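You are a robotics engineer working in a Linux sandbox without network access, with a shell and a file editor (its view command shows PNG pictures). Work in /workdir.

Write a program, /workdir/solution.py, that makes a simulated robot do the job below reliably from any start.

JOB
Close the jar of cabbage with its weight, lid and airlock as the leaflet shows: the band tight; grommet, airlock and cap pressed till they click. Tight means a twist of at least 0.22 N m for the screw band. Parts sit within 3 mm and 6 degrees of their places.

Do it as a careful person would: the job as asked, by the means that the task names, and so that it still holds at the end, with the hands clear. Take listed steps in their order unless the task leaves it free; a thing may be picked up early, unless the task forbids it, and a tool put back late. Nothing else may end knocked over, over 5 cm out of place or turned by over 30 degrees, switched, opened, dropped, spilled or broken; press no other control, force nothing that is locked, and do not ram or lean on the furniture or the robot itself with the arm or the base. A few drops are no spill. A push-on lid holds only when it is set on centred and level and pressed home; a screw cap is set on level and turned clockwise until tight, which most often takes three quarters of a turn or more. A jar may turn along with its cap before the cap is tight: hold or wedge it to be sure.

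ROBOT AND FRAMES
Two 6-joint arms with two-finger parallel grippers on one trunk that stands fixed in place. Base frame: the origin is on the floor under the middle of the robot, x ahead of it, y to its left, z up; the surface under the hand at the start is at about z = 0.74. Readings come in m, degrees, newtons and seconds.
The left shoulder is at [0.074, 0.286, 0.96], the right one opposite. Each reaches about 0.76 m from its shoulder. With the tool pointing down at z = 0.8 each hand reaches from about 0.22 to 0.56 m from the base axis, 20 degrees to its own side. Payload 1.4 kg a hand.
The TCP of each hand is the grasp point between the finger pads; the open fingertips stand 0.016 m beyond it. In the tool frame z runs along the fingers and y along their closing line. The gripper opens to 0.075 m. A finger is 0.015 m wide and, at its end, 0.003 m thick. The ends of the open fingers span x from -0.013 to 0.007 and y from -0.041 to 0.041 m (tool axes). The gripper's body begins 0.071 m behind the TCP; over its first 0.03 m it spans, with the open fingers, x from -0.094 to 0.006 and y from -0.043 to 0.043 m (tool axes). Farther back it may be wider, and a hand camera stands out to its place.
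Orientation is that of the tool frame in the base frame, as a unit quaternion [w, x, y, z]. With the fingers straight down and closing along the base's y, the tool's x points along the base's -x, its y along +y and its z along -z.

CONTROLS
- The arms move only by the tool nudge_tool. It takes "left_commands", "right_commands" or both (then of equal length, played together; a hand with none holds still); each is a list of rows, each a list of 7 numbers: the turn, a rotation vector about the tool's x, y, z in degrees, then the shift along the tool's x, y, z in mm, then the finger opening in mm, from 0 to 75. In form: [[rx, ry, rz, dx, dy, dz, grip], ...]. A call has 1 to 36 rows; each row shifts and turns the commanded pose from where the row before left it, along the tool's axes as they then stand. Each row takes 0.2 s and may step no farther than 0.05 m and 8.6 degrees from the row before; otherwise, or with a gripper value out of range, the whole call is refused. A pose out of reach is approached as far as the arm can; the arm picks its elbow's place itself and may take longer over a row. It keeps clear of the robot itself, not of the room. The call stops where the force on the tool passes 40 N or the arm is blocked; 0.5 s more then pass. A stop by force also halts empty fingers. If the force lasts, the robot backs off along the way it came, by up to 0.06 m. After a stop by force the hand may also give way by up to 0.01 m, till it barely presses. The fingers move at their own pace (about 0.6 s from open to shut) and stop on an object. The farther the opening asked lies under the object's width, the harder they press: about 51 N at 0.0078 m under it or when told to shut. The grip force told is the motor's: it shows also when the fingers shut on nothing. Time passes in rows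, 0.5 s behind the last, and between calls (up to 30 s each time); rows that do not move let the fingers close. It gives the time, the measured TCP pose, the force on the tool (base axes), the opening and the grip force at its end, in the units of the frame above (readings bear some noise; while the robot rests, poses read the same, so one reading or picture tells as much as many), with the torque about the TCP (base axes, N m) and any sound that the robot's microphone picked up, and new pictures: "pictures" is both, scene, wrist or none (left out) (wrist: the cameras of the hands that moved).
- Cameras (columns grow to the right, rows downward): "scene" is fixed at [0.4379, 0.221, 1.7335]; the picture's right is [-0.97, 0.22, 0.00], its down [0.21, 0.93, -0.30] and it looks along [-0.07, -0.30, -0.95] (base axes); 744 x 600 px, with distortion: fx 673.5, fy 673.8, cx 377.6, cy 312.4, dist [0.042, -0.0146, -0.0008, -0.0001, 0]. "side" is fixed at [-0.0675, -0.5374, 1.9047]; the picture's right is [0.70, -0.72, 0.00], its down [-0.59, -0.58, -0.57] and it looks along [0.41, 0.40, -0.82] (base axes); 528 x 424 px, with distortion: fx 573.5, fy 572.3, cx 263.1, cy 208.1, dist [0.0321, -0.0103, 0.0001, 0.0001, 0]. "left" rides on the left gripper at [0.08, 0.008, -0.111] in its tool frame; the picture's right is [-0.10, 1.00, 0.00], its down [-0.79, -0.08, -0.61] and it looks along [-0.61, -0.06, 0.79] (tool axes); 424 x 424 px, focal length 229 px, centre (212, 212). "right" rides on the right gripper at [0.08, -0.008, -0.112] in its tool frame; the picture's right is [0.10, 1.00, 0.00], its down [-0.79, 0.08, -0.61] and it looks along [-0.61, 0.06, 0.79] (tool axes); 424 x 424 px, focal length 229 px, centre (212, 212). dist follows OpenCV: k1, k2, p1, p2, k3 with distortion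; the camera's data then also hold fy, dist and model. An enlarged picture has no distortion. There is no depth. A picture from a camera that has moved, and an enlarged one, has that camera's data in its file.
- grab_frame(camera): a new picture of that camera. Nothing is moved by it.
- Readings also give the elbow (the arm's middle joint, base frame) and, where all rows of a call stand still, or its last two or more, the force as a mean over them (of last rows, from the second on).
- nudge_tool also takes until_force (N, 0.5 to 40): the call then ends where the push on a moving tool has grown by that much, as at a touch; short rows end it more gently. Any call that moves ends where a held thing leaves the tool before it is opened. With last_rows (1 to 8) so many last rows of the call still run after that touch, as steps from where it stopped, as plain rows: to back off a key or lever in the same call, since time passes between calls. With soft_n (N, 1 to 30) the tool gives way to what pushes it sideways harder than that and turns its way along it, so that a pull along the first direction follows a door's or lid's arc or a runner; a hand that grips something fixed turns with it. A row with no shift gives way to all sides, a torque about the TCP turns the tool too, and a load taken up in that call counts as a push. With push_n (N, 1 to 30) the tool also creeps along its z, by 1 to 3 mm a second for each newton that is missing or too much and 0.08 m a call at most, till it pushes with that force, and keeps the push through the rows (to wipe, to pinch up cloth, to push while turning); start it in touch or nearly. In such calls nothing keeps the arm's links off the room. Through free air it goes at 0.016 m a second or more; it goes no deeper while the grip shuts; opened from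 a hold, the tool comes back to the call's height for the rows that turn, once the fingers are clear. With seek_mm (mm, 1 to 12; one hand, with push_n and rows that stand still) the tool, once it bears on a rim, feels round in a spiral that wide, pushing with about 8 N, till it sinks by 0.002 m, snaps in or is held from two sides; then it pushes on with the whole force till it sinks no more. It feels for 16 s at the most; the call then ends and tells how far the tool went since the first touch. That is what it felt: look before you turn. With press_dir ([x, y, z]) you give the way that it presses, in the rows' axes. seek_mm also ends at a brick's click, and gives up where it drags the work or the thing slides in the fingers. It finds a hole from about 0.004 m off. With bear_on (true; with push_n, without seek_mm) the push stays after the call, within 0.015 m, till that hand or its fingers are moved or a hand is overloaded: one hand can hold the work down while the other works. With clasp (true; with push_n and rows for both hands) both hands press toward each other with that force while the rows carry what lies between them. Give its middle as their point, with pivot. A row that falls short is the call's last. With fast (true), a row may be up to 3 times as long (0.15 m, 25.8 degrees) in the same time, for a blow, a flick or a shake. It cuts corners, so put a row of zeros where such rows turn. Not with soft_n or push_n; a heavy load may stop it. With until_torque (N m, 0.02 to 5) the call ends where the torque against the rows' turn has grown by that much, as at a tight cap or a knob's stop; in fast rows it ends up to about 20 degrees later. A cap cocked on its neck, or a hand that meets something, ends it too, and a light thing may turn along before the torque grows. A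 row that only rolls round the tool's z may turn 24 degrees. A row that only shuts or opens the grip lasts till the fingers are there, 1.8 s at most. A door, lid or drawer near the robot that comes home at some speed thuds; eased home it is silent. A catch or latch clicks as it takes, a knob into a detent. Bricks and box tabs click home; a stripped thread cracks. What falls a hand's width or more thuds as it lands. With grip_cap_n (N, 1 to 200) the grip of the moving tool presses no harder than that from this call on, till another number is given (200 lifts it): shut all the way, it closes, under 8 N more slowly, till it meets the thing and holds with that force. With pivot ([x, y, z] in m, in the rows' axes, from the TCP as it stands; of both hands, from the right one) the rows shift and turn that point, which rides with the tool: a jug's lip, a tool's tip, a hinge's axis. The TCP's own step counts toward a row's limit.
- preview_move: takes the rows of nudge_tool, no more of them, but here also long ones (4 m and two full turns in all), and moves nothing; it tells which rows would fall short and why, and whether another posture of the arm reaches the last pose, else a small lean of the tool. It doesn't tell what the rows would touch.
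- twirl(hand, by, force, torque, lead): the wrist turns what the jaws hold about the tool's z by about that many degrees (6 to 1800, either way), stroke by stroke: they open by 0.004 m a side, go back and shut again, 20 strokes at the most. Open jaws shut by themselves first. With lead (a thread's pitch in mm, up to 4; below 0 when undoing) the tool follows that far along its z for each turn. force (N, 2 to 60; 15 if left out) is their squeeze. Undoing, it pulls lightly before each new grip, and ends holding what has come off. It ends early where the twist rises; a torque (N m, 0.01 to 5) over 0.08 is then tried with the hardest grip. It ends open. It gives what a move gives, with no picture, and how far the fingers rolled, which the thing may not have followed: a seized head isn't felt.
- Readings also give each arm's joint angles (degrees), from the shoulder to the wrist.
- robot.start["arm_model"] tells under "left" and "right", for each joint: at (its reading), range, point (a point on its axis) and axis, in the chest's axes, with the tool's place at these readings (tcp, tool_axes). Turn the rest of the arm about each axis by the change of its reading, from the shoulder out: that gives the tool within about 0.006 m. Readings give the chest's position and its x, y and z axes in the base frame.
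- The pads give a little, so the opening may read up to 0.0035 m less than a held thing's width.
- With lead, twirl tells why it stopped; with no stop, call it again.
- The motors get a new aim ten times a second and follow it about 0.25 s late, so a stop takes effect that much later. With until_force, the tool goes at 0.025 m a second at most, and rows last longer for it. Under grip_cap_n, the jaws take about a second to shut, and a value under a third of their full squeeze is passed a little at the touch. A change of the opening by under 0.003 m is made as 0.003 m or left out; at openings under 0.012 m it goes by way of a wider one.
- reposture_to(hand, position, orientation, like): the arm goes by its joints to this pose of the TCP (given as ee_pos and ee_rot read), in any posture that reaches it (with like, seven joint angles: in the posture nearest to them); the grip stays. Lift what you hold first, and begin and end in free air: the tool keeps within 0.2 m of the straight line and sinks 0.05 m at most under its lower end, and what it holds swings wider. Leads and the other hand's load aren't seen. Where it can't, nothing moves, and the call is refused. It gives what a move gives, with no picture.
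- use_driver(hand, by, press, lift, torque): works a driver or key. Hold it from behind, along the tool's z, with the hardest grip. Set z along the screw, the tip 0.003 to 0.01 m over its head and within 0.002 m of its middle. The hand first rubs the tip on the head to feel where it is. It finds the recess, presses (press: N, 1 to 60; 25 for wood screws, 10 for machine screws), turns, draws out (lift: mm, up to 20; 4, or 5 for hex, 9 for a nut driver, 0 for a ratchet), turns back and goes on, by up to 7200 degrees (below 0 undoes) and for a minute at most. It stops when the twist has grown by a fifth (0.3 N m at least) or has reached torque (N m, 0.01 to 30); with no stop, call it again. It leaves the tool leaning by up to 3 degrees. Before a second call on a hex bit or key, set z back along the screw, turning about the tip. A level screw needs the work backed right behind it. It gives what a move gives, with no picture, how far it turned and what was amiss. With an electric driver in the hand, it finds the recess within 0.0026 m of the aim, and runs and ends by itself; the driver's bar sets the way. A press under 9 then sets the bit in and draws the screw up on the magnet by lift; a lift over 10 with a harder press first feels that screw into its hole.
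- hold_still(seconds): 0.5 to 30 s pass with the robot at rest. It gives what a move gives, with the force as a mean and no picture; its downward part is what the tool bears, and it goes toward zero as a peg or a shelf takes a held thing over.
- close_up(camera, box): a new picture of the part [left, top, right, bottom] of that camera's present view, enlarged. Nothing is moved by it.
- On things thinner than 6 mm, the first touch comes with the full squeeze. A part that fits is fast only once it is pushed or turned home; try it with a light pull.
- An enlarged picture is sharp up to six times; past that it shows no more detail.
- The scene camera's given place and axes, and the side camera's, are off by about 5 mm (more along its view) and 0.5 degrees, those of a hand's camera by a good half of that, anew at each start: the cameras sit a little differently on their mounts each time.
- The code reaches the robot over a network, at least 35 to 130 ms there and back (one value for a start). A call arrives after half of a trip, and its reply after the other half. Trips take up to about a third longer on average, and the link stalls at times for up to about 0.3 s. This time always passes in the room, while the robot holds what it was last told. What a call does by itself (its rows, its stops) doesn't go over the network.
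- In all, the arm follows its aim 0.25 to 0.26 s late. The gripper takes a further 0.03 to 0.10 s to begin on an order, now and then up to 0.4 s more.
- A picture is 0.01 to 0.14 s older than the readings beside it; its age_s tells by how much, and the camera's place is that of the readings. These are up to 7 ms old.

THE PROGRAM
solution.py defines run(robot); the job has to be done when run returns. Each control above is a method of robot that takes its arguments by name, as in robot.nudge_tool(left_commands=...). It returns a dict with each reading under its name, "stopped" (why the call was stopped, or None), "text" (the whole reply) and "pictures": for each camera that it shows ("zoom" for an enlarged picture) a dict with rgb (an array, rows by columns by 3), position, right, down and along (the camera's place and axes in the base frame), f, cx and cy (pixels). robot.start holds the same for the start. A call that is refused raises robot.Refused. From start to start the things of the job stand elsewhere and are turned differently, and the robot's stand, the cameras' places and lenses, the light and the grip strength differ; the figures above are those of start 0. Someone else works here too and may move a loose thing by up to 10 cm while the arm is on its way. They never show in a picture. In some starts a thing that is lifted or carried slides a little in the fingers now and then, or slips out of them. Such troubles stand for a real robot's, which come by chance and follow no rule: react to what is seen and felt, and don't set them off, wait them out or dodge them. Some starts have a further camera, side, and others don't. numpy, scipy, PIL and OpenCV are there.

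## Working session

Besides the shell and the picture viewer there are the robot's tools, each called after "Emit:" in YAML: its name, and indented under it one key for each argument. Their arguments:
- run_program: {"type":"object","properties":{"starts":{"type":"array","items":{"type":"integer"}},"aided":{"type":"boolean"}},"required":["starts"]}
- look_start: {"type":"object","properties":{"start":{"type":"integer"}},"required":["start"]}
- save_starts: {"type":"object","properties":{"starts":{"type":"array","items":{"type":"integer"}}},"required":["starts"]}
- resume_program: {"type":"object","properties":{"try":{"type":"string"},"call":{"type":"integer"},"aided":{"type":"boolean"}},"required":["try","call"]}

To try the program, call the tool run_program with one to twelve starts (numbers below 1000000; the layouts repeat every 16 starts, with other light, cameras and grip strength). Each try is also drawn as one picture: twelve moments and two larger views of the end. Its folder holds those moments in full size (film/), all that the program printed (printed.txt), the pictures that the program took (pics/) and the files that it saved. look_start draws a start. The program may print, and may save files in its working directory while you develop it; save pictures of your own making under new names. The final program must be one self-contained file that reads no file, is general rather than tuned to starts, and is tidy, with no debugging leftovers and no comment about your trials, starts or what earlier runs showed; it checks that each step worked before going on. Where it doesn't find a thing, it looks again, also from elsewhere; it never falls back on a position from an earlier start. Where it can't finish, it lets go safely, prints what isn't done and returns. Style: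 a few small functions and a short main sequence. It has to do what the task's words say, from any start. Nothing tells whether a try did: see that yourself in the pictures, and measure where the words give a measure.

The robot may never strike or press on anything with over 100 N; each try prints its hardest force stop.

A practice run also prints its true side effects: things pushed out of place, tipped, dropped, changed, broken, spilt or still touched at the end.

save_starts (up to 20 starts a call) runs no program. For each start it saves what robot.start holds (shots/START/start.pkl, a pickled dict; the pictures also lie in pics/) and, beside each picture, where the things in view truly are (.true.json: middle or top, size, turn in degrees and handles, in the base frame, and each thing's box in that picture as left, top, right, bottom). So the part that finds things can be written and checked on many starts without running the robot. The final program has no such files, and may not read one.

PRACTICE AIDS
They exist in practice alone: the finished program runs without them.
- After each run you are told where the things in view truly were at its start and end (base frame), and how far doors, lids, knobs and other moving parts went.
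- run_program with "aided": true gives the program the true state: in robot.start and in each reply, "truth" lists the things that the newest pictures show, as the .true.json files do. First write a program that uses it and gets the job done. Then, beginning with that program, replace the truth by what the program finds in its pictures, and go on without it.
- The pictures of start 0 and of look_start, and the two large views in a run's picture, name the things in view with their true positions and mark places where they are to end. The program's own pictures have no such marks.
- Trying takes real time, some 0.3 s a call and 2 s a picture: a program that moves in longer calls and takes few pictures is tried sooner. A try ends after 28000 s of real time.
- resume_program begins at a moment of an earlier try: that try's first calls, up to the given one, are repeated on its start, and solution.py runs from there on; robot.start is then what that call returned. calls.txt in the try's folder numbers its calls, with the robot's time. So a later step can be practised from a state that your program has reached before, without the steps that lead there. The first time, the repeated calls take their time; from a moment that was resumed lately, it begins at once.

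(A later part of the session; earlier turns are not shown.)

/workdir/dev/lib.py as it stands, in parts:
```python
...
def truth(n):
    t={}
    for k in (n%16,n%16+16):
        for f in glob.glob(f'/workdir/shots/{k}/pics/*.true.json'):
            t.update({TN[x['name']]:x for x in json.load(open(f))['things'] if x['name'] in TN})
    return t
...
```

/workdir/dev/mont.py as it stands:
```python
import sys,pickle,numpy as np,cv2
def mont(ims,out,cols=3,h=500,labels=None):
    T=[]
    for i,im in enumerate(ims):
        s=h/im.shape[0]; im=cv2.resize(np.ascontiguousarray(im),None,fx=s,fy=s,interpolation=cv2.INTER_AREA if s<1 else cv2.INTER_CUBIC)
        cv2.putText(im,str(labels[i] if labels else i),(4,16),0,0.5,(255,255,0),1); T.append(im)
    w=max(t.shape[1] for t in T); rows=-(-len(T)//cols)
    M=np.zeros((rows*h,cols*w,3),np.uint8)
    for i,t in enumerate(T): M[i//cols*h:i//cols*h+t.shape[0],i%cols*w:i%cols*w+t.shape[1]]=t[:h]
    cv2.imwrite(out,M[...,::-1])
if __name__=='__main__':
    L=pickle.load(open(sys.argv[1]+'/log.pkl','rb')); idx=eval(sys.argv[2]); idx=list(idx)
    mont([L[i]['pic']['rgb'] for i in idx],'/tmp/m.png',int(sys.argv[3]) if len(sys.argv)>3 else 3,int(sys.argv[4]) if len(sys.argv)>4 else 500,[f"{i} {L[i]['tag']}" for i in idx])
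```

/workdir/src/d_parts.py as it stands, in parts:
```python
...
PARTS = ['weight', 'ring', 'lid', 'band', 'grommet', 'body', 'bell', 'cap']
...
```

```bash
cd /workdir; cat src/h_work.py; cat dev/common.py dev/phys.py dev/p10.py dev/wrap.py dev/mk.sh
```

```text
# ---------------------------------------------------------------- finding the things

def find(camera, room, name, overview):
    matches = []
    for _, spot in zip(range(4), spots(overview, room, name)):
        matches.append(recognise(camera.look(spot, max(0.06, 1.3 * SHAPES[name].size)), room, name, spot))
        if matches[-1].share > 0.7 or name in ('leaflet', 'jar'):
            break
    return max(matches, key=lambda m: m.evidence).pose


def survey(scene):
    room, overview = Room(), scene.look()
    for name in BOARDS:
        room[name] = find(scene, room, name, overview)
    sight = np.mean([unit(room[name][:3, 3] - overview.eye) for name in BOARDS], 0)
    scene.gains = balance(overview, room)
    scene.shift = sight / sight[2] * np.average([TABLE + Board.height / 2 - room[name][2, 3] for name in BOARDS], weights=[2, 1])
    overview = scene.look()
    for name in BOARDS:
        room[name] = room.rested(name, shifted(room[name], scene.shift), overview.eye)
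    for name in ['leaflet', 'jar', 'cap', 'bell', 'ring', 'band', 'lid', 'weight', 'body', 'grommet']:
        room[name] = find(scene, room, name, overview)
    return room


def warm_up(arm, room):
    """Finds the errors of an arm's readings by looking at the boards from several postures."""
    arm.find_fingers()
    near, far = sorted(room.ground().values(), key=lambda T: -T[1, 3] * SIDES[arm.side])
    for board, dip, distance, swing in ((near, 55, 0.38, 0), (near, 40, 0.3, 35), (far, 45, 0.34, 0), (near, 55, 0.28, -25)):
        postures, sights = arm.vantages(room, board[:3, 3], dip + np.array([-10, 0, 10]), [distance, distance + 0.05])
        if len(postures):
            wish = rot(swing * RAD * UP) @ unit((board[:3, 3] - shoulder(arm.side)) * [1, 1, 0]) - UP * np.tan(dip * RAD)
            arm.travel(room, postures[np.argmax(sights @ wish)])
            arm.find_itself(room)
    arm.park(room)


# ---------------------------------------------------------------- handling a part

def nearest_spin(T, G, tool):
    """The tool pose with the grasp G on a part at T, spun about the part's axis so as to be nearest to a given one."""
    M = G[:3, :3] @ tool[:3, :3].T @ T[:3, :3]
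    return T @ frame(rot(UP * np.arctan2(M[0, 1] - M[1, 0], M[0, 0] + M[1, 1]))) @ G


def backed(T, distance):
    return shifted(T, -distance * T[:3, 2])


def take(room, name, move):
    arm, shape = move.arm, SHAPES[name]
    arm.other.park(room)
    arm.grip = spread(name)
    tool = room[name] @ move.pick
    arm.travel(room, arm.solve(backed(tool, 0.06)))
    arm.find_itself(room)
    view = arm.look_at(room, name, 0.02)
    T = sweep(view, shape, [room[name]], 0.015, 0.3)[0]
    match = fit([view], shape, room.rested(name, T, view.eye), belief([0.005, 0.005, 0.001], 0.02, axis=T[:3, 2]))
    print(name, 'seen', match.share, difference(match.pose, room[name]) / np.repeat([MM, RAD], 3))
    room[name] = match.pose
    tool = nearest_spin(room[name], move.pick, tool)
    arm.glide(backed(tool, 0.025))
    arm.settle(backed(tool, 0.025), 1.5 * MM)
    arm.settle(backed(tool, 0.003), 1.5 * MM)
    arm.settle(tool)
    print(' at', difference(arm.pose(), tool) / np.repeat([MM, RAD], 3))
    arm.set_grip(0, HOLDS[name].force)
    arm.move([arm.aim] * 2)
    arm.load = name, np.linalg.inv(arm.pose()) @ room.pop(name)
    print(' width', arm.width / MM, arm.reply[arm.side + '_grip_force'])
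    arm.glide(shifted(tool, 0.04 * UP))
    print(' width', arm.width / MM)


def watch(arm, room):
    """Puts an arm's camera where it sees the work on the jar from the side of the other one's."""
    point = (arm.other.pose() @ arm.other.load[1])[:3, 3] - 0.025 * UP
    theirs = unit((point - (arm.other.pose() @ arm.other.mount)[:3, 3]) * [1, 1, 0])
    arm.set_grip(0.075)
    postures, sights = arm.vantages(room, point, [10, 20, 30], [0.24, 0.28, 0.33])
    if not len(postures):
        raise Failed(f'the {arm.side} arm finds no place to watch from')
    distances = norm((arm.pose(postures) @ arm.mount)[:, :3, 3] - point)
    arm.travel(room, postures[np.argmin((sights @ theirs) ** 2 + 2 * distances + 0.2 * postures[:, 4] ** 2 + np.abs(sights[:, 2] + 0.34))])


def with_load(room, arm):
    return Room(room, **{arm.load[0]: arm.pose() @ arm.load[1]}) if arm.load else room


def register(arm, room, reach):
    """A picture of the top of the jar, by which the arm's position is corrected."""
    stack, T = room.stack()
    view = arm.look(T[:3, 3] + 0.012 * UP, 0.062)
    view.screens += [(SHAPES[a.load[0]], a.pose() @ a.load[1]) for a in (arm, arm.other) if a.load]
    tried = sweep(view, stack, [shifted(T, unit(T[:3, 3] - view.eye) * d * reach) for d in (-0.6, -0.3, 0, 0.3, 0.6)], reach, 0.3)
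    match = fit([view], stack, tried[0], belief(0.005, 0.01))
    print('  register', arm.side, round(match.share, 2), difference(T, match.pose) / np.repeat([MM, RAD], 3))
    arm.shift = arm.shift + (T - match.pose)[:3, 3]
    view.camera = arm.place()
    return view


def measure(views, arms, room, name, spread=0.004, tilt=0.1):
    """The pose of a part on or over the jar by the hands' cameras."""
    T = room[name]
    for view, arm in zip(views, arms):
        view.screens = arm.screens() + [(SHAPES[other], room[other]) for other in room.stacked() if other != name]
        T = sweep(view, SHAPES[name], [T], np.max(spread), 0.25)[0] if tilt > 0.05 else T
    match = fit(views, SHAPES[name], T, belief(spread, tilt, axis=T[:3, 2]), slack=2 * MM if tilt > 0.05 else MM)
    match = fit(views, SHAPES[name], match.pose, belief(spread, tilt, axis=match.pose[:3, 2]), slack=0.7 * MM)
    print('  measure', name, round(match.share, 2), difference(match.pose, room[name]) / np.repeat([MM, RAD], 3),
          'off seat', (match.pose - seat_pose(room, name, 0))[:3, 3] / MM, 'tilt', round(angle(match.pose[:3, 2], UP) / RAD, 1))
    return match


def sight(arm, room, reach):
    """Measures where the held part is with respect to its seat."""
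    arms, name = (arm, arm.other), arm.load[0]
    views, base = [register(a, room, reach) for a in arms], SEATS[name].base
    if base != 'jar':
        room[base] = measure(views, arms, with_load(room, arm), base, [MM, MM, 0.3 * MM], 0.01).pose
    arm.load = name, np.linalg.inv(arm.pose()) @ measure(views, arms, with_load(room, arm), name).pose


def over(arm, room, height):
    """The tool pose at which the held part is upright over its seat, its foot at this height."""
    name, held = arm.load
    return nearest_spin(seat_pose(room, name, height), np.linalg.inv(held), arm.goal)


def line_up(room, name, move):
    arm, seat = move.arm, SEATS[name]
    arm.travel(room, arm.solve(nearest_spin(seat_pose(room, name, seat.touch + 25), np.linalg.inv(arm.load[1]), move.put)))
    watch(arm.other, with_load(room, arm))
    sight(arm, room, 0.015)
    arm.settle(over(arm, room, seat.touch + 12), 1.5 * MM)
    centre(arm, room)


def centre(arm, room):
    for _ in range(6):
        T = over(arm, room, SEATS[arm.load[0]].touch + 5)
        arm.settle(T, 0.7 * MM)
        sight(arm, room, 0.005)
        error = difference(over(arm, room, 0), arm.pose())
        if norm(error[:2]) < 0.7 * MM and norm(error[3:5]) < 1.5 * RAD:
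            return


def lower(arm, room, start, end):
    for height in np.linspace(start, end, 2 + int((start - end) / 2.5)):
        T = over(arm, room, height)
        arm.glide(T)
        error = difference(T, arm.pose())
        print('   lower', round(height, 1), -error[:3] / MM, arm.reply[arm.side + '_force'])
        arm.correct(0.6 * error * [1, 1, height > SEATS[arm.load[0]].touch + 1, 0.5, 0.5, 0.5])


def press(arm, force):
    """Presses straight down with this force from where the tool is."""
    return arm.play([arm.joints + jacobian(arm.side, arm.joints)[:3].T @ (-force * UP) / STIFFNESS], 10 * MM)


def let_go(arm, room):
    name = arm.load[0]
    room[name], arm.load = arm.pose() @ arm.load[1], None
    arm.move([arm.joints + arm.lead], 10 * MM)
    arm.set_grip(spread(name))
    arm.glide(backed(arm.goal, 0.04))


def tell(name):
    SPY.grab_frame(camera='scene');t=SPY.truth[name];j=SPY.truth['jar']
    print(f'  TRUTH[{SPY.n}]',name,np.array(t['centre'])*1000-np.array(j['centre'])*[1000,1000,0]-[0,0,740],'tilt',t['tilt'],'yaw',t['yaw'],t['foot_top_z'],'jar',j['centre'],j['yaw'],j['tilt'])
def setup(robot):
    arms=[Arm(robot,s) for s in('right','left')];arms[0].other,arms[1].other=arms[1],arms[0]
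    for a in arms: a.park(Room())
    global scene
    scene=Camera(robot,'scene');room=survey(scene);print('scene shift',scene.shift/MM)
    d=room['airlock board'][:3,3]-robot.truth['airlock board']['centre']
    for k in PARTS:
        t=robot.truth[k];print(k,(room[k][:3,3]-d-t['centre'])/MM,round(angle(room[k][:3,2],UP)/RAD),t['tilt'])
        if t['tilt']==0 and room[k][2,2]<.999: room[k]=frame(p=t['centre']+d)
    for a in arms: warm_up(a,room)
    room['jar']=find(scene,room,'jar',scene.look())
    return arms,room
def save(arms,room,tag):
    pickle.dump(([{k:v for k,v in a.__dict__.items() if k not in('robot','other','wide')} for a in arms],dict(room),SPY.start,SPY.n),open(f'state_{tag}.pkl','wb'));print('SAVED',tag,SPY.n)
def restore(robot,path):
    A,R,start,n=pickle.load(open(path,'rb'));robot.start=start
    arms=[Arm(robot,s) for s in('right','left')];arms[0].other,arms[1].other=arms[1],arms[0]
    for a,d in zip(arms,A): a.__dict__.update(d)
    robot.n=n;open('first.txt','w').write(str(n))
    return arms,Room(R)
def bring(arms,room,name):
    m=plan(arms,room,name);print('=====',name,m.arm.side,round(angle(m.pick[:3,2],-UP)/RAD),SPY.n)
    m=m._replace(put=seat_pose(room,name,0)@m.put)
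    take(room,name,m);assert m.arm.width>.003;line_up(room,name,m);tell(name);return m.arm
def ft(arm): return np.r_[arm.reply[arm.side+'_force'],arm.reply[arm.side+'_ft_torque']]
def extra(arm): return [l for l in arm.reply['text'].split('\n') if not l.startswith(('left','right','chest','clock'))]
def ramp(arm,name,forces):
    q0=arm.joints;T0=arm.pose()
    for F in forces:
        S=T0.copy();S[2,3]=arm.pose()[2,3];q=arm.solve(S);q=q+jacobian(arm.side,q)[:3].T@(-F*UP)/STIFFNESS
        ok=arm.play([q,q,q],10*MM);print('FF',F,ok,difference(arm.pose(),T0)/np.repeat([MM,RAD],3),ft(arm),arm.width,extra(arm));tell(name)
        if not ok or extra(arm): break
    arm.play([arm.joints],10*MM)
def strength(side,q,P):
    *J,tool=chain(side,q)
    lever=np.stack([np.cross(F[...,:3,:3]@a,P-F[...,:3,3])[...,2] for F,a in zip(J,AXES)],-1)
    return (.185*STIFFNESS/(np.abs(lever)+1e-6)).min(-1)
def tip_press(arms,room,name,opening):
    az,lean=(v.ravel() for v in np.meshgrid(np.arange(-180,180,10)*RAD,np.arange(5,51,2.5)*RAD));R=leaning(az,lean);tip=np.array([.006,0,.016])
    top=lambda: carry(room[name],UP*SHAPES[name].height/2)
    T=frame(R,top()-R@tip);best=[]
    for a in arms:
        q=a.solve(T);ok=np.minimum(leeway(q),leeway(a.solve(shifted(T,.02*UP))))>2*RAD
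        F=strength(a.side,q+a.offsets,top()-a.shift);v=np.where(ok,np.minimum(F,30)-12*lean,-99);i=v.argmax();best.append((v[i],a,i,F[i]))
    _,arm,i,F=max(best,key=lambda b:b[0]);print('tip press',arm.side,az[i]/RAD,lean[i]/RAD,F)
    arm.other.park(room);arm.grip=opening;arm.travel(room,arm.solve(shifted(T[i],.02*UP)))
    for gap,reach in((.02,.015),(.005,.005),(.004,.003)):
        arm.settle(shifted(T[i],gap*UP),.8*MM);register(arm,room,reach)
    arm.settle(shifted(T[i],.004*UP),.6*MM);arm.glide(shifted(T[i],-.004*UP),2*MM);arm.look(top(),.04);print('PIC',SPY.n);tell(name);T0=arm.pose()
    for f in np.arange(4,F+.1,2):
        S=frame(T0[:3,:3],carry(arm.pose(),tip)-T0[:3,:3]@tip);q=arm.solve(S);J=jacobian(arm.side,q);w=np.r_[-f*UP,np.cross(fk(arm.side,q)[:3,:3]@tip,-f*UP)]
        ok=arm.play([q+J.T@w/STIFFNESS]*3,10*MM);print('FF',f,ok,difference(arm.pose(),T0)/np.repeat([MM,RAD],3),ft(arm),arm.width,extra(arm));tell(name)
        if not ok or extra(arm): break
    arm.look(top(),.04);print('PIC',SPY.n)
    arm.play([arm.solve(T0)],10*MM);arm.lead*=0;arm.meant=arm.aim;arm.glide(shifted(T0,.02*UP));tell(name)
    return arm
def run(robot):
    arms,room=restore(robot,'/workdir/runs/023_start10/state_pressed.pkl');arm=arms[1]
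    let_go(arm,room);room['grommet']=seat_pose(room,'grommet',8);tell('grommet')
    name='body';s=SEATS[name];arm=bring(arms,room,name);save(arms,room,'over');lower(arm,room,s.touch+3,s.touch-5);tell(name)
    ramp(arm,name,[2,3,4,5]);sight(arm,room,.005);save(arms,room,'low');let_go(arm,room);tell(name);save(arms,room,'free')
    room[name]=measure([register(a,room,.005) for a in arms],arms,room,name).pose
    tip_press(arms,room,name,.028);save(arms,room,'pressed')


# ================================================================ dev wrapper
import pickle, contextlib, traceback, sys, time, zlib
np.set_printoptions(precision=2, suppress=True, linewidth=200)
TN={'fermenting jar':'jar','clay weight':'weight','sealing ring':'ring','pierced lid':'lid','screw band':'band','rubber grommet':'grommet','airlock body':'body','float bell':'bell','airlock cap':'cap','lid board':'lid board','airlock board':'airlock board','airlock leaflet':'leaflet'}
class Spy:
    def __init__(s, robot):
        s._r = robot; s.start = robot.start; s.Refused = robot.Refused; s.n = 0; s.truth = {}
        s._f = open('log.pkl', 'wb'); s._put('start', {}, robot.start)
    def _put(s, name, kw, r):
        e = dict(r)
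        if e.get('pictures'): e['pictures'] = {k: dict(p, rgb=cv2.imencode('.png', p['rgb'])[1]) for k, p in e['pictures'].items()}
        pickle.dump((name, kw, e), s._f); s._f.flush()
        for t in r.get('truth') or []:
            if t['name'] in TN: s.truth[TN[t['name']]] = t
    def __getattr__(s, name):
        def call(**kw):
            r = getattr(s._r, name)(**kw); s.n += 1; s._put(name, kw, r)
            if r.get('stopped'): print(f'  [{s.n}] stopped:', r['stopped'])
            return r
        return call
_main = run
def run(robot):
    global SPY
    with open('out.txt', 'w', buffering=1) as f, contextlib.redirect_stdout(f):
        SPY = Spy(robot); t0 = time.process_time()
        try: _main(SPY)
        except BaseException: traceback.print_exc(file=f)
        print('calls', SPY.n, 'cpu', round(time.process_time() - t0))
_vi = View.__init__
def _init(s, *a, **k): _vi(s, *a, **k); s.n = SPY.n if 'SPY' in globals() else 0
View.__init__ = _init
_fit = fit
def fit(views, shape, T, prior, slack=1.5 * MM):
    m = _fit(views, shape, T, prior, slack); who = sys._getframe(1).f_code.co_name
    if who not in ('polish', '<genexpr>', 'recognise') and 'SPY' in globals():
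        nm = lambda sh: next((k for k, v in SHAPES.items() if v is sh), None) or ([(nm(a), b) for a, b in sh.members] if hasattr(sh, 'members') else 2 * getattr(sh, 'half', 0))
        with open('fits.pkl', 'ab') as f:
            pickle.dump((who, nm(shape), [(v.n, v.camera, [(nm(a), b) for a, b in v.screens]) for v in views], T, tuple(m)), f)
    return m
#!/bin/bash
# usage: mk.sh probe.py  -> solution.py = src + probe + wrapper
cd /workdir; cat src/*.py $@ dev/wrap.py > solution.py; python3 -m py_compile solution.py
```

View /workdir/start0/pics/000_scene.png

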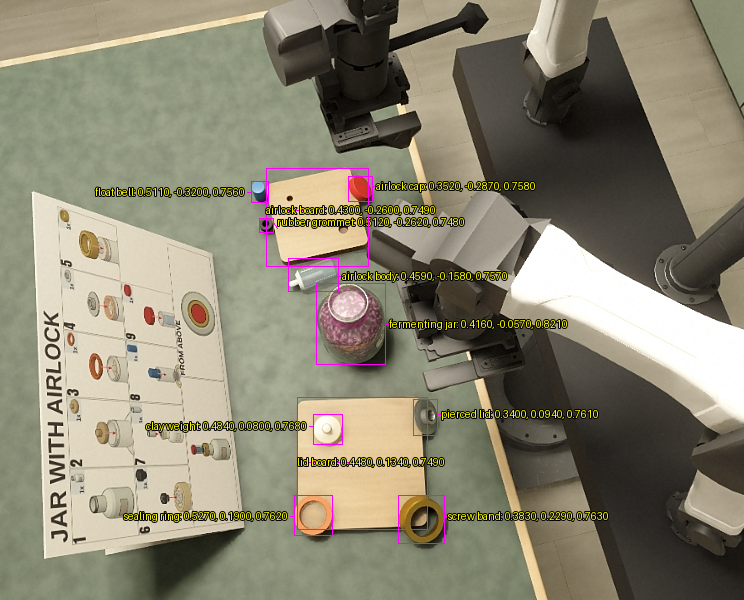

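```bash
cd /workdir; cat dev/lib.py dev/ed.py dev/fake.py; cat runs/026_start10/out.txt | head -60; ls runs/026_start10 runs/023_start10; cat shots/10/pics/000_scene.true.json | head -c 3000
```

```text
import glob,pickle,sys,json,time,os
for _f in sorted(glob.glob('/workdir/src/*.py')): exec(compile(open(_f).read(),_f,'exec'))
sys.path.insert(0,'/workdir/dev')
from mont import mont
np.set_printoptions(precision=2,suppress=True,linewidth=200)
TN={'fermenting jar':'jar','clay weight':'weight','sealing ring':'ring','pierced lid':'lid','screw band':'band','rubber grommet':'grommet','airlock body':'body','float bell':'bell','airlock cap':'cap','lid board':'lid board','airlock board':'airlock board','airlock leaflet':'leaflet'}
def truth(n):
    t={}
    for k in (n%16,n%16+16):
        for f in glob.glob(f'/workdir/shots/{k}/pics/*.true.json'):
            t.update({TN[x['name']]:x for x in json.load(open(f))['things'] if x['name'] in TN})
    return t
def overlay(v,items,crop=None,z=1,gamma=0.7):
    im=cv2.resize((255*(v.rgb/255.)**gamma).astype(np.uint8),None,fx=z,fy=z,interpolation=cv2.INTER_CUBIC)
    for sh,T in items:
        X,u,n,w,_=v.outline(sh,T)
        for p,k in zip((u+.5)*z-.5,w): cv2.circle(im,tuple(np.round(p*16).astype(int)),10,(0,255,0) if k>=1 else (255,0,255),-1,cv2.LINE_AA,4)
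    if crop:
        sh,T=items[0];r=sh.size*v.scale(T[:3,3])*crop*z;c=v.pixel(T[:3,3])*z
        im=cv2.warpAffine(im,np.array([[1,0,int(r-c[0])],[0,1,int(r-c[1])]],float),(int(2*r),int(2*r)))
    return im
def grid(v,T,R,H,k=8,gamma=.7):
    a=T[:3,2];e=unit(np.cross(a,v.eye-T[:3,3]));r,h=np.meshgrid(np.arange(-R*k,R*k)/k,np.arange((H+5)*k,-5*k,-1)/k)
    u=v.pixel(T[:3,3]+(r[...,None]*e+(h[...,None]-H/2)*a)*MM).astype(np.float32)
    im=cv2.remap((255*(v.rgb/255)**gamma).astype(np.uint8),u,None,cv2.INTER_CUBIC)
    for hh in range(0,int(H)+5,5):
        y=int((H+5-hh)*k);cv2.putText(im,str(hh),(0,y+4),0,.4,(255,255,0))
        for rr in range(-int(R//5)*5,int(R),5): cv2.circle(im,(int((R+rr)*k),y),1,(255,0,0),-1)
    return im
def sub(f,a,b):
    s=open(f).read();assert a in s,(f,a);open(f,'w').write(s.replace(a,b))
def dots(v,sh,T,crop=1.25,size=330,more=()):
    z=size/(2*crop*sh.size*v.scale(T[:3,3]));c=v.pixel(T[:3,3]);A=np.array([[z,0,size/2-c[0]*z],[0,z,size/2-c[1]*z]])
    im=cv2.warpAffine(np.clip(255*(v.rgb/255)**.8,0,255).astype(np.uint8),A,(size,size),flags=cv2.INTER_CUBIC)
    for sh,T in [(sh,T),*more]:
      X,u,n,w,_=v.outline(sh,T)
      if len(X)==0: continue
      sp=max(.13*sh.step*v.scale(T[:3,3]),1);o,s=v.crossings(u,n,int(2.5*sp)+2);m=(s*np.exp(-.5*(o/sp)**2)).max(1)
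      for p,k in zip(u@A[:,:2].T+A[:,2],m): cv2.circle(im,tuple(np.round(p*16).astype(int)),20,(int(255*(1-k)),int(255*k),0),-1,cv2.LINE_AA,4)
    return im
def load(run):
    L=[];f=open(f'/workdir/runs/{run}/log.pkl','rb')
    while True:
        try: e=pickle.load(f)
        except Exception: return L
        for p in (e[2].get('pictures') or {}).values(): p['rgb']=cv2.imdecode(p['rgb'],1)
        L.append(e)
def shape_of(k): return SHAPES[k] if isinstance(k,str) else Stack([(shape_of(a),b) for a,b in k]) if isinstance(k,list) else Fingers(k)
def fits(run):
    L=load(run);out=[];f=open(f'/workdir/runs/{run}/fits.pkl','rb');sh=shape_of
    first=int(open(f'/workdir/runs/{run}/first.txt').read()) if os.path.exists(f'/workdir/runs/{run}/first.txt') else 0
    while True:
        try: who,name,V,T,m=pickle.load(f)
        except EOFError: return out
        views=[]
        for n,C,S in V:
            v=View(L[n-first][2]['pictures']['zoom']);v.camera=C;v.screens=[(sh(a),b) for a,b in S];v.n=n;views.append(v)
        out.append((who,name,views,T,Match(*m)))
def state(path):
    A,R,start,n=pickle.load(open(path,'rb'))
    class Rb: pass
    r=Rb();r.start=start
    arms=[Arm(r,s) for s in('right','left')];arms[0].other,arms[1].other=arms[1],arms[0]
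    for a,d in zip(arms,A): a.__dict__.update(d)
    return arms,Room(R)
def show(run,pick=lambda who,name,n:True,size=330,cols=4,crop=1.3):
    ims=[];lab=[]
    for who,name,V,T,m in fits(run):
        nm=name if isinstance(name,str) else 'stack' if isinstance(name,list) else 'fingers'
        if pick(who,nm,V[0].n):
            for v in V: ims.append(dots(v,shape_of(name),m.pose,crop=crop,size=size));lab.append(f'{v.n} {who} {nm} {m.share:.2f}')
    mont(ims,'/tmp/m.png',cols,size,lab)
def sub(f,a,b):
    f='/workdir/'+f;s=open(f).read();assert a in s,(f,a);open(f,'w').write(s.replace(a,b))
def cut(f,a,b,new):
    f='/workdir/'+f;s=open(f).read();i=s.index(a);j=s.index(b,i+1) if b else len(s);open(f,'w').write(s[:i]+new+s[j:])
"""Kinematic stand-in for the robot: catches plain coding errors before a run. usage: fake.py RUN (start pictures from that run)"""
import sys,os
exec(open('/workdir/dev/lib.py').read())
L=load(sys.argv[1]);os.makedirs('/tmp/fake',exist_ok=True);os.chdir('/tmp/fake')
class Replay:
    Refused=ValueError
    def __init__(s): s.start=L[0][2];s.k=0
    def __getattr__(s,name):
        def call(**kw):
            s.k+=1
            if s.k>=len(L) or L[s.k][0]!=name: raise SystemExit(f'replay ends at {s.k} {name}')
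            return L[s.k][2]
        return call
g={};exec(compile(open('/workdir/solution.py').read(),'/workdir/solution.py','exec'),g);g['run'](Replay());print(open('out.txt').read())
  TRUTH[486] grommet [  1.   1. 178.] tilt 0 yaw -71.0 [0.909, 0.926] jar [0.49, 0.031, 0.821] 14.0 0
===== body right 90 486
body seen 0.6869260495392614 [-5.43 -1.39 -3.29  0.01  0.45 -0.12]
 at [ 0.29  0.06  0.69  0.16  0.03 -0.18]
 width 33.300000000000004 10.1
 width 33.300000000000004
  register right 0.39 [  9.    -6.08 -12.54  -0.09   0.03   0.  ]
  register left 0.77 [-3.23  1.66 -2.61 -0.26 -0.36  0.  ]
  measure grommet 0.71 [ 0.13 -0.06 -0.02  0.11 -0.02  0.  ] off seat [ 0.13 -0.06  7.98] tilt 0.1
  measure body 0.4 [ 2.81  1.13  1.66 -0.98  0.89  0.  ] off seat [11.5  -5.1  33.67] tilt 1.2
  register right 0.25 [-2.69  4.49  3.64 -0.1   0.28  0.  ]
  register left 0.77 [-0.1   0.02  0.13 -0.27 -0.23  0.  ]
  measure grommet 0.53 [ 0.15 -0.21 -0.02 -0.23  0.1   0.  ] off seat [ 0.28 -0.27  7.96] tilt 0.1
  measure body 0.43 [-0.58 -0.32  1.47  0.51 -0.86 -0.  ] off seat [-3.4   4.08 26.35] tilt 1.0
  register right 0.34 [-4.91  1.03 -0.69  0.1   0.08 -0.  ]
  register left 0.76 [-0.14  0.1  -0.07 -0.21 -0.13  0.  ]
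  measure grommet 0.59 [-0.1   0.14  0.07 -0.03  0.26 -0.  ] off seat [ 0.18 -0.13  8.03] tilt 0.4
  measure body 0.45 [ 1.95  1.66 -1.65  1.82 -1.44  0.  ] off seat [-2.41  2.88 17.06] tilt 2.2
  register right 0.32 [-6.95 -1.88  3.67 -0.33  0.08  0.  ]
  register left 0.76 [-0.   -0.14 -0.14 -0.24 -0.17  0.  ]
  measure grommet 0.53 [-0.16  0.19  0.13  0.05  0.07 -0.  ] off seat [0.02 0.06 8.16] tilt 0.4
  measure body 0.52 [ 4.63  4.59  4.03 -1.8   1.1  -0.  ] off seat [-1.36  1.81 27.8 ] tilt 2.2
  register right 0.86 [ 8.57  4.87  5.53 -0.23 -0.04  0.  ]
  register left 0.75 [-0.18  0.07  0.08 -0.21 -0.06  0.  ]
  measure grommet 0.85 [ 0.04 -0.05 -0.06  0.02 -0.02 -0.  ] off seat [0.06 0.02 8.09] tilt 0.4
  measure body 0.34 [ 2.81  2.47 -2.88 -0.73  0.85 -0.  ] off seat [11.95  8.04 23.25] tilt 1.1
  register right 0.84 [ 1.29 -0.99 -0.25 -0.29  0.09 -0.  ]
  register left 0.75 [ 0.12 -0.01 -0.2  -0.25 -0.04  0.  ]
  measure grommet 0.86 [-0.05 -0.04  0.02  0.07  0.01 -0.  ] off seat [ 0.01 -0.03  8.12] tilt 0.4
  measure body 0.34 [ 0.38  0.44 -0.77  1.14 -1.48  0.  ] off seat [ 1.69 -0.58 20.13] tilt 2.3
  register right 0.88 [-0.18 -0.38 -0.08 -0.24  0.02 -0.  ]
  register left 0.75 [-0.08 -0.09  0.05 -0.22 -0.11  0.  ]
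  measure grommet 0.88 [ 0.06  0.01 -0.04  0.19 -0.14 -0.  ] off seat [ 0.07 -0.02  8.07] tilt 0.3
  measure body 0.31 [ 0.02  0.03  0.53 -2.57  3.69  0.  ] off seat [-0.14 -0.71 20.33] tilt 5.0
  TRUTH[552] body [ -9.  -9. 224.] tilt 1 yaw -137.0 [0.926, 1.001] jar [0.49, 0.031, 0.821] 14.0 0
SAVED over 552
   lower 19.7 [ 1.54  2.57 16.7 ] [0.3, -0.2, 1.3]
   lower 17.7 [-0.34  1.13  7.19] [1.4, 0.6, -0.9]
   lower 15.7 [-0.16  0.82  6.21] [-0.6, -0.2, 1.6]
   lower 13.7 [ 0.42 -0.1   8.32] [-0.7, -0.6, 1.2]
   lower 11.7 [ 0.12  0.3  10.22] [0.6, 0.1, 2.0]
  TRUTH[558] body [ -8.  -6. 223.] tilt 6 yaw -137.0 [0.925, 1.002] jar [0.49, 0.031, 0.821] 14.0 0
FF 2 True [-0.29  0.61 -0.3  -0.03  0.07  0.18] [ 0.1   0.1   2.1  -0.01  0.02 -0.02] 0.0333 []
  TRUTH[560] body [ -8.  -6. 223.] tilt 6 yaw -137.0 [0.925, 1.002] jar [0.49, 0.031, 0.821] 14.0 0
FF 3 True [-0.38  0.61 -0.8  -0.13  0.13  0.08] [-0.1   0.3   3.4  -0.01  0.    0.03] 0.0333 []
  TRUTH[562] body [ -8.  -6. 223.] tilt 6 yaw -137.0 [0.925, 1.002] jar [0.49, 0.031, 0.821] 14.0 0
FF 4 True [-0.69  0.7  -1.59 -0.13  0.13  0.08] [-0.2  -0.6   3.1   0.   -0.01  0.01] 0.0333 []
  TRUTH[564] body [ -8.  -6. 223.] tilt 6 yaw -137.0 [0.925, 1.002] jar [0.49, 0.031, 0.821] 14.0 0
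FF 5 True [-0.49  0.41 -2.09 -0.23  0.17  0.18] [-0.7  -1.1   4.9   0.   -0.01 -0.02] 0.0333 []
  TRUTH[566] body [ -8.  -6. 223.] tilt 6 yaw -137.0 [0.925, 1.002] jar [0.49, 0.031, 0.821] 14.0 0
  register right 0.83 [ 0.44  0.22  0.42 -0.28  0.12 -0.  ]
  register left 0.74 [-0.19  0.03 -0.   -0.17  0.05  0.  ]
  measure grommet 0.81 [-0.03 -0.04  0.02 -0.21 -0.02  0.  ] off seat [ 0.04 -0.06  8.1 ] tilt 0.3
  measure body 0.31 [-0.56  0.82 -2.24  0.5  -3.79 -0.03] off seat [ 0.01  2.78 19.36] tilt 4.8
SAVED low 569
  TRUTH[573] body [-508. -543. -723.] tilt 90 yaw -15.0 [-0.004, 0.038] jar [0.49, 0.031, 0.821] 14.0 0
SAVED free 573
  register right 0.14 [ 0.31  0.32 -0.58  0.35  0.18 -0.  ]
  register left 0.35 [ 0.06 -0.33  0.37 -0.04 -0.08  0.  ]
  measure body 0.12 [ 0.08 -3.12  7.77  1.52  2.43  0.17] off seat [ 0.09 -0.33 27.13] tilt 3.5
runs/023_start10:
calls.txt
film
film.png
first.txt
fits.pkl
log.pkl
out.txt
pics
printed.txt
solution.py
state_low.pkl
state_pressed.pkl

runs/026_start10:
calls.txt
film
film.png
first.txt
fits.pkl
log.pkl
out.txt
pics
printed.txt
solution.py
state_free.pkl
state_low.pkl
state_over.pkl
{"time_s": 0.0, "things": [{"name": "fermenting jar", "centre": [0.491, 0.033, 0.821], "size": [0.096, 0.096, 0.162], "yaw": 24.0, "tilt": 0, "foot_top_z": [0.74, 0.902], "box": [282, 272, 338, 377]}, {"name": "clay weight", "centre": [0.485, 0.172, 0.768], "size": [0.042, 0.042, 0.021], "yaw": -84.0, "tilt": 0, "foot_top_z": [0.758, 0.779], "box": [221, 388, 255, 422]}, {"name": "sealing ring", "centre": [0.454, 0.286, 0.762], "size": [0.052, 0.052, 0.009], "yaw": -164.0, "tilt": 0, "foot_top_z": [0.758, 0.767], "box": [150, 458, 195, 503]}, {"name": "pierced lid", "centre": [0.393, 0.163, 0.766], "size": [0.052, 0.052, 0.016], "yaw": -84.0, "tilt":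 0, "foot_top_z": [0.758, 0.773], "box": [265, 436, 308, 479]}, {"name": "float bell", "centre": [0.434, -0.144, 0.774], "size": [0.022, 0.022, 0.032], "yaw": 45.0, "tilt": 0, "foot_top_z": [0.758, 0.79], "box": [449, 276, 467, 301]}, {"name": "screw band", "centre": [0.384, 0.254, 0.768], "size": [0.06, 0.06, 0.021], "yaw": -84.0, "tilt": 0, "foot_top_z": [0.758, 0.779], "box": [200, 483, 254, 538]}, {"name": "rubber grommet", "centre": [0.394, -0.124, 0.758], "size": [0.021, 0.02, 0.017], "yaw": -90.0, "tilt": 0, "foot_top_z": [0.75, 0.767], "box": [457, 314, 474, 331]}, {"name": "airlock body", "centre": [0.493, -0.259, 0.757], "size": [0.034, 0.034, 0.074], "yaw": -99.0, "tilt": 90, "foot_top_z": [0.74, 0.774], "box": [466, 190, 496, 235]}, {"name": "airlock cap", "centre": [0.372, -0.19, 0.764], "size": [0.041, 0.041, 0.012], "yaw": 33.0, "tilt": 0, "foot_top_z": [0.758, 0.77], "box": [498, 290, 530, 321]}, {"name": "airlock board", "centre": [0.43, -0.16, 0.749], "size": [0.14, 0.14, 0.018], "yaw": -90.0, "tilt": 0, "foot_top_z": [0.74, 0.758], "box": [431, 228, 538, 360]}, {"name": "lid board", "centre": [0.434, 0.213, 0.749], "size": [0.18, 0.18, 0.018], "yaw": -84.0, "tilt": 0, "foot_top_z": [0.74, 0.758], "box": [133, 363, 335, 565]}]}
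```

```bash
cd /workdir; cat > /tmp/a.py <<'E'
exec(open('/workdir/dev/lib.py').read())
for n in range(16):
    t=truth(n);print(n,'jar',t['jar']['centre'][:2],'LB',t['lid board']['centre'][:2],t['lid board']['yaw'],'AB',t['airlock board']['centre'][:2],t['airlock board']['yaw'],'leaf',t.get('leaflet',{}).get('centre'))
    print('   ',' | '.join(f"{k} {int(t[k]['centre'][0]*1000)},{int(t[k]['centre'][1]*1000)},{int(t[k]['centre'][2]*1000-740)} t{t[k]['tilt']}" for k in PARTS if k in t))
E
python3 /tmp/a.py; cat dev/s1.py dev/s2.py; ls dev/*.pkl /tmp/*.pkl 2>/dev/null
```

```text
0 jar [0.416, -0.057] LB [0.448, 0.134] -101.0 AB [0.43, -0.26] -90.0 leaf None
    weight 484,80,28 t0 | ring 527,190,22 t0 | lid 340,94,21 t46 | band 383,229,23 t27 | grommet 512,-262,8 t0 | body 459,-158,17 t90 | bell 511,-320,16 t0 | cap 352,-287,18 t47
1 jar [0.504, -0.053] LB [0.5, 0.162] -87.0 AB [0.48, -0.21] -90.0 leaf None
    weight 495,127,28 t0 | ring 544,210,22 t0 | lid 394,104,13 t23 | band 437,228,28 t0 | grommet 389,-178,10 t90 | body 571,-247,17 t90 | bell 483,-145,34 t0 | cap 444,-246,24 t0
2 jar [0.453, -0.108] LB [0.438, 0.152] -89.0 AB [0.43, -0.26] -90.0 leaf None
    weight 510,65,28 t0 | ring 483,199,22 t0 | lid 411,71,26 t0 | band 376,155,28 t0 | grommet 349,-221,8 t0 | body 505,-376,17 t90 | bell 423,-174,11 t89 | cap 367,-327,17 t40
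3 jar [0.417, -0.059] LB [0.381, 0.126] -88.0 AB [0.43, -0.26] -90.0 leaf None
    weight 401,55,28 t0 | ring 425,173,22 t0 | lid 336,78,26 t0 | band 309,223,22 t26 | grommet 412,-177,8 t0 | body 535,-396,17 t90 | bell 511,-255,16 t0 | cap 355,-312,19 t47
4 jar [0.478, -0.079] LB [0.49, 0.128] -72.0 AB [0.449, -0.258] -88.0 leaf None
    weight 532,103,28 t0 | ring 512,196,22 t0 | lid 454,36,26 t0 | band 414,114,28 t0 | grommet 412,-223,18 t0 | body 411,-382,17 t90 | bell 512,-275,34 t0 | cap 332,-279,6 t180
5 jar [0.402, -0.076] LB [0.425, 0.128] -101.0 AB [0.411, -0.26] -92.0 leaf None
    weight 439,70,28 t0 | ring 495,211,19 t48 | lid 351,115,26 t0 | band 388,182,28 t0 | grommet 376,-223,18 t0 | body 318,-214,17 t90 | bell 417,-177,16 t0 | cap 380,-336,19 t49
6 jar [0.479, -0.064] LB [0.492, 0.163] -82.0 AB [0.43, -0.26] -90.0 leaf None
    weight 530,143,28 t0 | ring 531,245,22 t0 | lid 442,46,13 t23 | band 391,146,23 t28 | grommet 515,-238,9 t63 | body 422,-399,17 t90 | bell 318,-264,11 t89 | cap 416,-338,18 t43
7 jar [0.401, 0.013] LB [0.402, 0.257] -87.0 AB [0.38, -0.16] -90.0 leaf [0.68, 0.061, 0.873]
    weight 476,182,28 t0 | ring 460,324,22 t0 | lid 342,145,13 t23 | band 307,344,21 t21 | grommet 271,-116,8 t180 | body 492,-294,17 t90 | bell 437,-55,11 t89 | cap 416,-144,24 t0
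8 jar [0.528, -0.034] LB [0.504, 0.214] -63.0 AB [0.444, -0.209] -83.0 leaf None
    weight 620,160,21 t52 | ring 545,216,22 t0 | lid 446,140,26 t0 | band 520,331,23 t27 | grommet 404,-177,18 t0 | body 581,-172,17 t90 | bell 438,-164,34 t0 | cap 422,-265,24 t0
9 jar [0.407, -0.085] LB [0.376, 0.147] -78.0 AB [0.43, -0.26] -90.0 leaf [0.706, -0.204, 0.873]
    weight 447,100,28 t0 | ring 397,184,22 t0 | lid 298,109,26 t0 | band 272,216,21 t23 | grommet 362,-180,8 t0 | body 543,-265,17 t90 | bell 347,-300,16 t0 | cap 419,-305,24 t0
10 jar [0.491, 0.033] LB [0.434, 0.213] -84.0 AB [0.43, -0.16] -90.0 leaf None
    weight 485,172,28 t0 | ring 454,286,22 t0 | lid 393,163,26 t0 | band 384,254,28 t0 | grommet 394,-124,18 t0 | body 493,-259,17 t90 | bell 434,-144,34 t0 | cap 372,-190,24 t0
11 jar [0.44, 0.082] LB [0.458, 0.31] -113.0 AB [0.463, -0.107] -76.0 leaf None
    weight 503,226,28 t0 | ring 525,319,22 t0 | lid 408,265,26 t0 | band 413,415,23 t27 | grommet 420,-81,18 t0 | body 507,-133,41 t0 | bell 506,-42,34 t0 | cap 437,-151,24 t0
12 jar [0.438, -0.021] LB [0.493, 0.178] -118.0 AB [0.48, -0.21] -90.0 leaf None
    weight 487,99,28 t0 | ring 567,173,22 t0 | lid 415,177,26 t0 | band 473,289,24 t30 | grommet 397,-156,8 t0 | body 600,-325,17 t90 | bell 538,-185,34 t0 | cap 450,-210,24 t0
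13 jar [0.568, -0.128] LB [0.517, 0.087] -71.0 AB [0.534, -0.309] -88.0 leaf None
    weight 610,67,28 t0 | ring 540,174,22 t0 | lid 468,41,26 t0 | band 438,148,28 t0 | grommet 497,-275,18 t0 | body 593,-445,17 t90 | bell 562,-240,34 t0 | cap 512,-328,24 t0
14 jar [0.488, -0.047] LB [0.445, 0.177] -72.0 AB [0.47, -0.208] -91.0 leaf None
    weight 550,105,21 t48 | ring 505,195,22 t0 | lid 394,86,26 t0 | band 343,243,22 t24 | grommet 577,-244,8 t180 | body 506,-244,41 t0 | bell 368,-197,11 t89 | cap 443,-265,24 t0
15 jar [0.426, -0.081] LB [0.42, 0.146] -78.0 AB [0.353, -0.26] -82.0 leaf [0.697, -0.101, 0.873]
    weight 476,55,21 t52 | ring 440,172,22 t0 | lid 347,64,26 t0 | band 309,210,21 t22 | grommet 312,-229,18 t0 | body 394,-290,41 t0 | bell 263,-204,16 t0 | cap 331,-284,24 t0
exec(open('/workdir/dev/lib.py').read())
cv2.setNumThreads(1)
cam=os.environ.get('CAM','scene');ims=[];lab=[]
for n in map(int,sys.argv[1:]):
    L=[e for e in pickle.load(open(f'/workdir/runs/009_start{n}/log.pkl','rb')) if e['cam']==cam];tr=truth(n)
    over=View(L[0]['pic']);room=Room();t0=time.time();line=[]
    def shoot(spot,name):
        r=max(.06,SHAPES[name].size*1.3)
        for e in L[1:]:
            v=View(e['pic'],gains=gains)
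            if (TN[e['tag']]==name or (name in PARTS and TN[e['tag']] in PARTS)) and norm(v.pixel(spot)-v.extent/2)/v.scale(spot)<.45*r: return v
        return View(L[0]['pic'],gains=gains)
    for name in BOARDS+['leaflet','jar','cap','bell','ring','band','lid','weight','body','grommet']:
        gains=balance(View(L[0]['pic']),room);over=View(L[0]['pic'],gains=gains);res=[]
        for k,spot in zip(range(4),spots(over,room,name)):
            T,q,ev=recognise(shoot(spot,name),room,name,spot);res.append((q,k,T))
            if name in tr and norm((T[:3,3]-tr[name]['centre'])[:2])<.025 and not os.environ.get('ALL'): break
            if name=='leaflet': break
        if not res: line.append(f'{name} NONE');continue
        q,k,T=max(res,key=lambda r:r[0]);room[name]=T
        if name in tr:
            d=(T[:3,3]-tr[name]['centre'])*1000
            if name=='lid board': d0=d*[1,1,0]
            ti=angle(T[:3,2],UP)/RAD-tr[name]['tilt']
            bad=norm(d-d0)>11 or abs(ti)>7
            line.append(f"{name[:4]} {q:.2f}"+(f"#{k}" if k else '')+(f"({max(r[0] for r in res if r[1]!=k):.2f})" if len(res)>1 else '')+(f" BAD{(d-d0).round()}{ti:.0f}" if bad else ''))
            if bad and name in PARTS: ims.append(overlay(shoot(np.array(tr[name]['centre']),name),[(SHAPES[name],T)],1.4,2));lab.append(f'{n} {name} {q:.2f}')
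        else: line.append(f'leaf {q:.2f}')
    print(n,round(time.time()-t0),' '.join(line),flush=True)
    cv2.imwrite(f'/tmp/o{n}.png',overlay(over,[(SHAPES[k],T) for k,T in room.items()])[...,::-1])
if ims: pickle.dump((ims,lab),open(f'/tmp/bad{sys.argv[1]}.pkl','wb'))
exec(open('/workdir/dev/lib.py').read())
ims=[];lab=[]
def dots(v,sh,T,crop=1.25,size=330):
    z=size/(2*crop*sh.size*v.scale(T[:3,3]));c=v.pixel(T[:3,3]);A=np.array([[z,0,size/2-c[0]*z],[0,z,size/2-c[1]*z]])
    im=cv2.warpAffine(np.clip(255*(v.rgb/255)**.8,0,255).astype(np.uint8),A,(size,size),flags=cv2.INTER_CUBIC)
    X,u,n,w,_=v.outline(sh,T);sp=max(.13*sh.step*v.scale(T[:3,3]),1);o,s=v.crossings(u,n,int(2.5*sp)+2);m=(s*np.exp(-.5*(o/sp)**2)).max(1)
    for p,k in zip(u@A[:,:2].T+A[:,2],m): cv2.circle(im,tuple(np.round(p*16).astype(int)),22,(int(255*(1-k)),int(255*k),0),-1,cv2.LINE_AA,4)
    return im
for a in sys.argv[1:]:
    n,name=a.split(':');n=int(n)
    L=[e for e in pickle.load(open(f'/workdir/runs/009_start{n}/log.pkl','rb')) if e['cam']=='scene'];tr=truth(n);room=Room();over=View(L[0]['pic'])
    for b in BOARDS: room[b]=recognise(over,room,b,np.array(tr[b]['centre'])).pose
    g=balance(over,room);v=View([e for e in L if TN.get(e['tag'])==name][0]['pic'],gains=g);c=np.array(tr[name]['centre']);sh=SHAPES[name]
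    best=recognise(v,room,name,c);ti=tr[name]['tilt']*RAD
    P=[posed(c,np.sin(ti)*heading(p)+np.cos(ti)*UP) for p in np.arange(0,6.28,0.2 if np.sin(ti)>.01 else 7)]
    true=max((polish(v,room,name,T) for T in sweep(v,sh,P,0.018)[:4]),key=lambda m:m.evidence)
    for m in(best,true): ims.append(dots(v,sh,m.pose));lab.append(f'{a} t{angle(m.pose[:3,2],UP)/RAD:.0f} {m.share:.2f} {m.evidence:.2f}')
mont(ims,'/tmp/m.png',6,300,lab)
/tmp/bad32.pkl
/tmp/bad38.pkl
/tmp/cal.pkl
/tmp/fits.pkl
/tmp/jar.pkl
/tmp/obs.pkl
/tmp/obs2.pkl
/tmp/seqs.pkl
```

```bash
cd /workdir; cat > /tmp/a.py <<'E'
exec(open('/workdir/dev/lib.py').read())
ims=[]
for n in range(16):
    import glob
    p=glob.glob(f'/workdir/runs/006_start{n}/log.pkl')+glob.glob(f'/workdir/runs/009_start{n+32}/log.pkl')
    print(n,p)
E
python3 /tmp/a.py; cat dev/mont.py
```

```text
0 ['/workdir/runs/006_start0/log.pkl', '/workdir/runs/009_start32/log.pkl']
1 ['/workdir/runs/006_start1/log.pkl', '/workdir/runs/009_start33/log.pkl']
2 ['/workdir/runs/009_start34/log.pkl']
3 ['/workdir/runs/006_start3/log.pkl', '/workdir/runs/009_start35/log.pkl']
4 ['/workdir/runs/006_start4/log.pkl', '/workdir/runs/009_start36/log.pkl']
5 ['/workdir/runs/006_start5/log.pkl', '/workdir/runs/009_start37/log.pkl']
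6 ['/workdir/runs/006_start6/log.pkl', '/workdir/runs/009_start38/log.pkl']
7 ['/workdir/runs/006_start7/log.pkl', '/workdir/runs/009_start39/log.pkl']
8 ['/workdir/runs/006_start8/log.pkl', '/workdir/runs/009_start40/log.pkl']
9 ['/workdir/runs/006_start9/log.pkl']
10 ['/workdir/runs/006_start10/log.pkl', '/workdir/runs/009_start42/log.pkl']
11 ['/workdir/runs/006_start11/log.pkl', '/workdir/runs/009_start43/log.pkl']
12 []
13 []
14 ['/workdir/runs/006_start14/log.pkl', '/workdir/runs/009_start46/log.pkl']
15 []
import sys,pickle,numpy as np,cv2
def mont(ims,out,cols=3,h=500,labels=None):
    T=[]
    for i,im in enumerate(ims):
        s=h/im.shape[0]; im=cv2.resize(np.ascontiguousarray(im),None,fx=s,fy=s,interpolation=cv2.INTER_AREA if s<1 else cv2.INTER_CUBIC)
        cv2.putText(im,str(labels[i] if labels else i),(4,16),0,0.5,(255,255,0),1); T.append(im)
    w=max(t.shape[1] for t in T); rows=-(-len(T)//cols)
    M=np.zeros((rows*h,cols*w,3),np.uint8)
    for i,t in enumerate(T): M[i//cols*h:i//cols*h+t.shape[0],i%cols*w:i%cols*w+t.shape[1]]=t[:h]
    cv2.imwrite(out,M[...,::-1])
if __name__=='__main__':
    L=pickle.load(open(sys.argv[1]+'/log.pkl','rb')); idx=eval(sys.argv[2]); idx=list(idx)
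    mont([L[i]['pic']['rgb'] for i in idx],'/tmp/m.png',int(sys.argv[3]) if len(sys.argv)>3 else 3,int(sys.argv[4]) if len(sys.argv)>4 else 500,[f"{i} {L[i]['tag']}" for i in idx])
```

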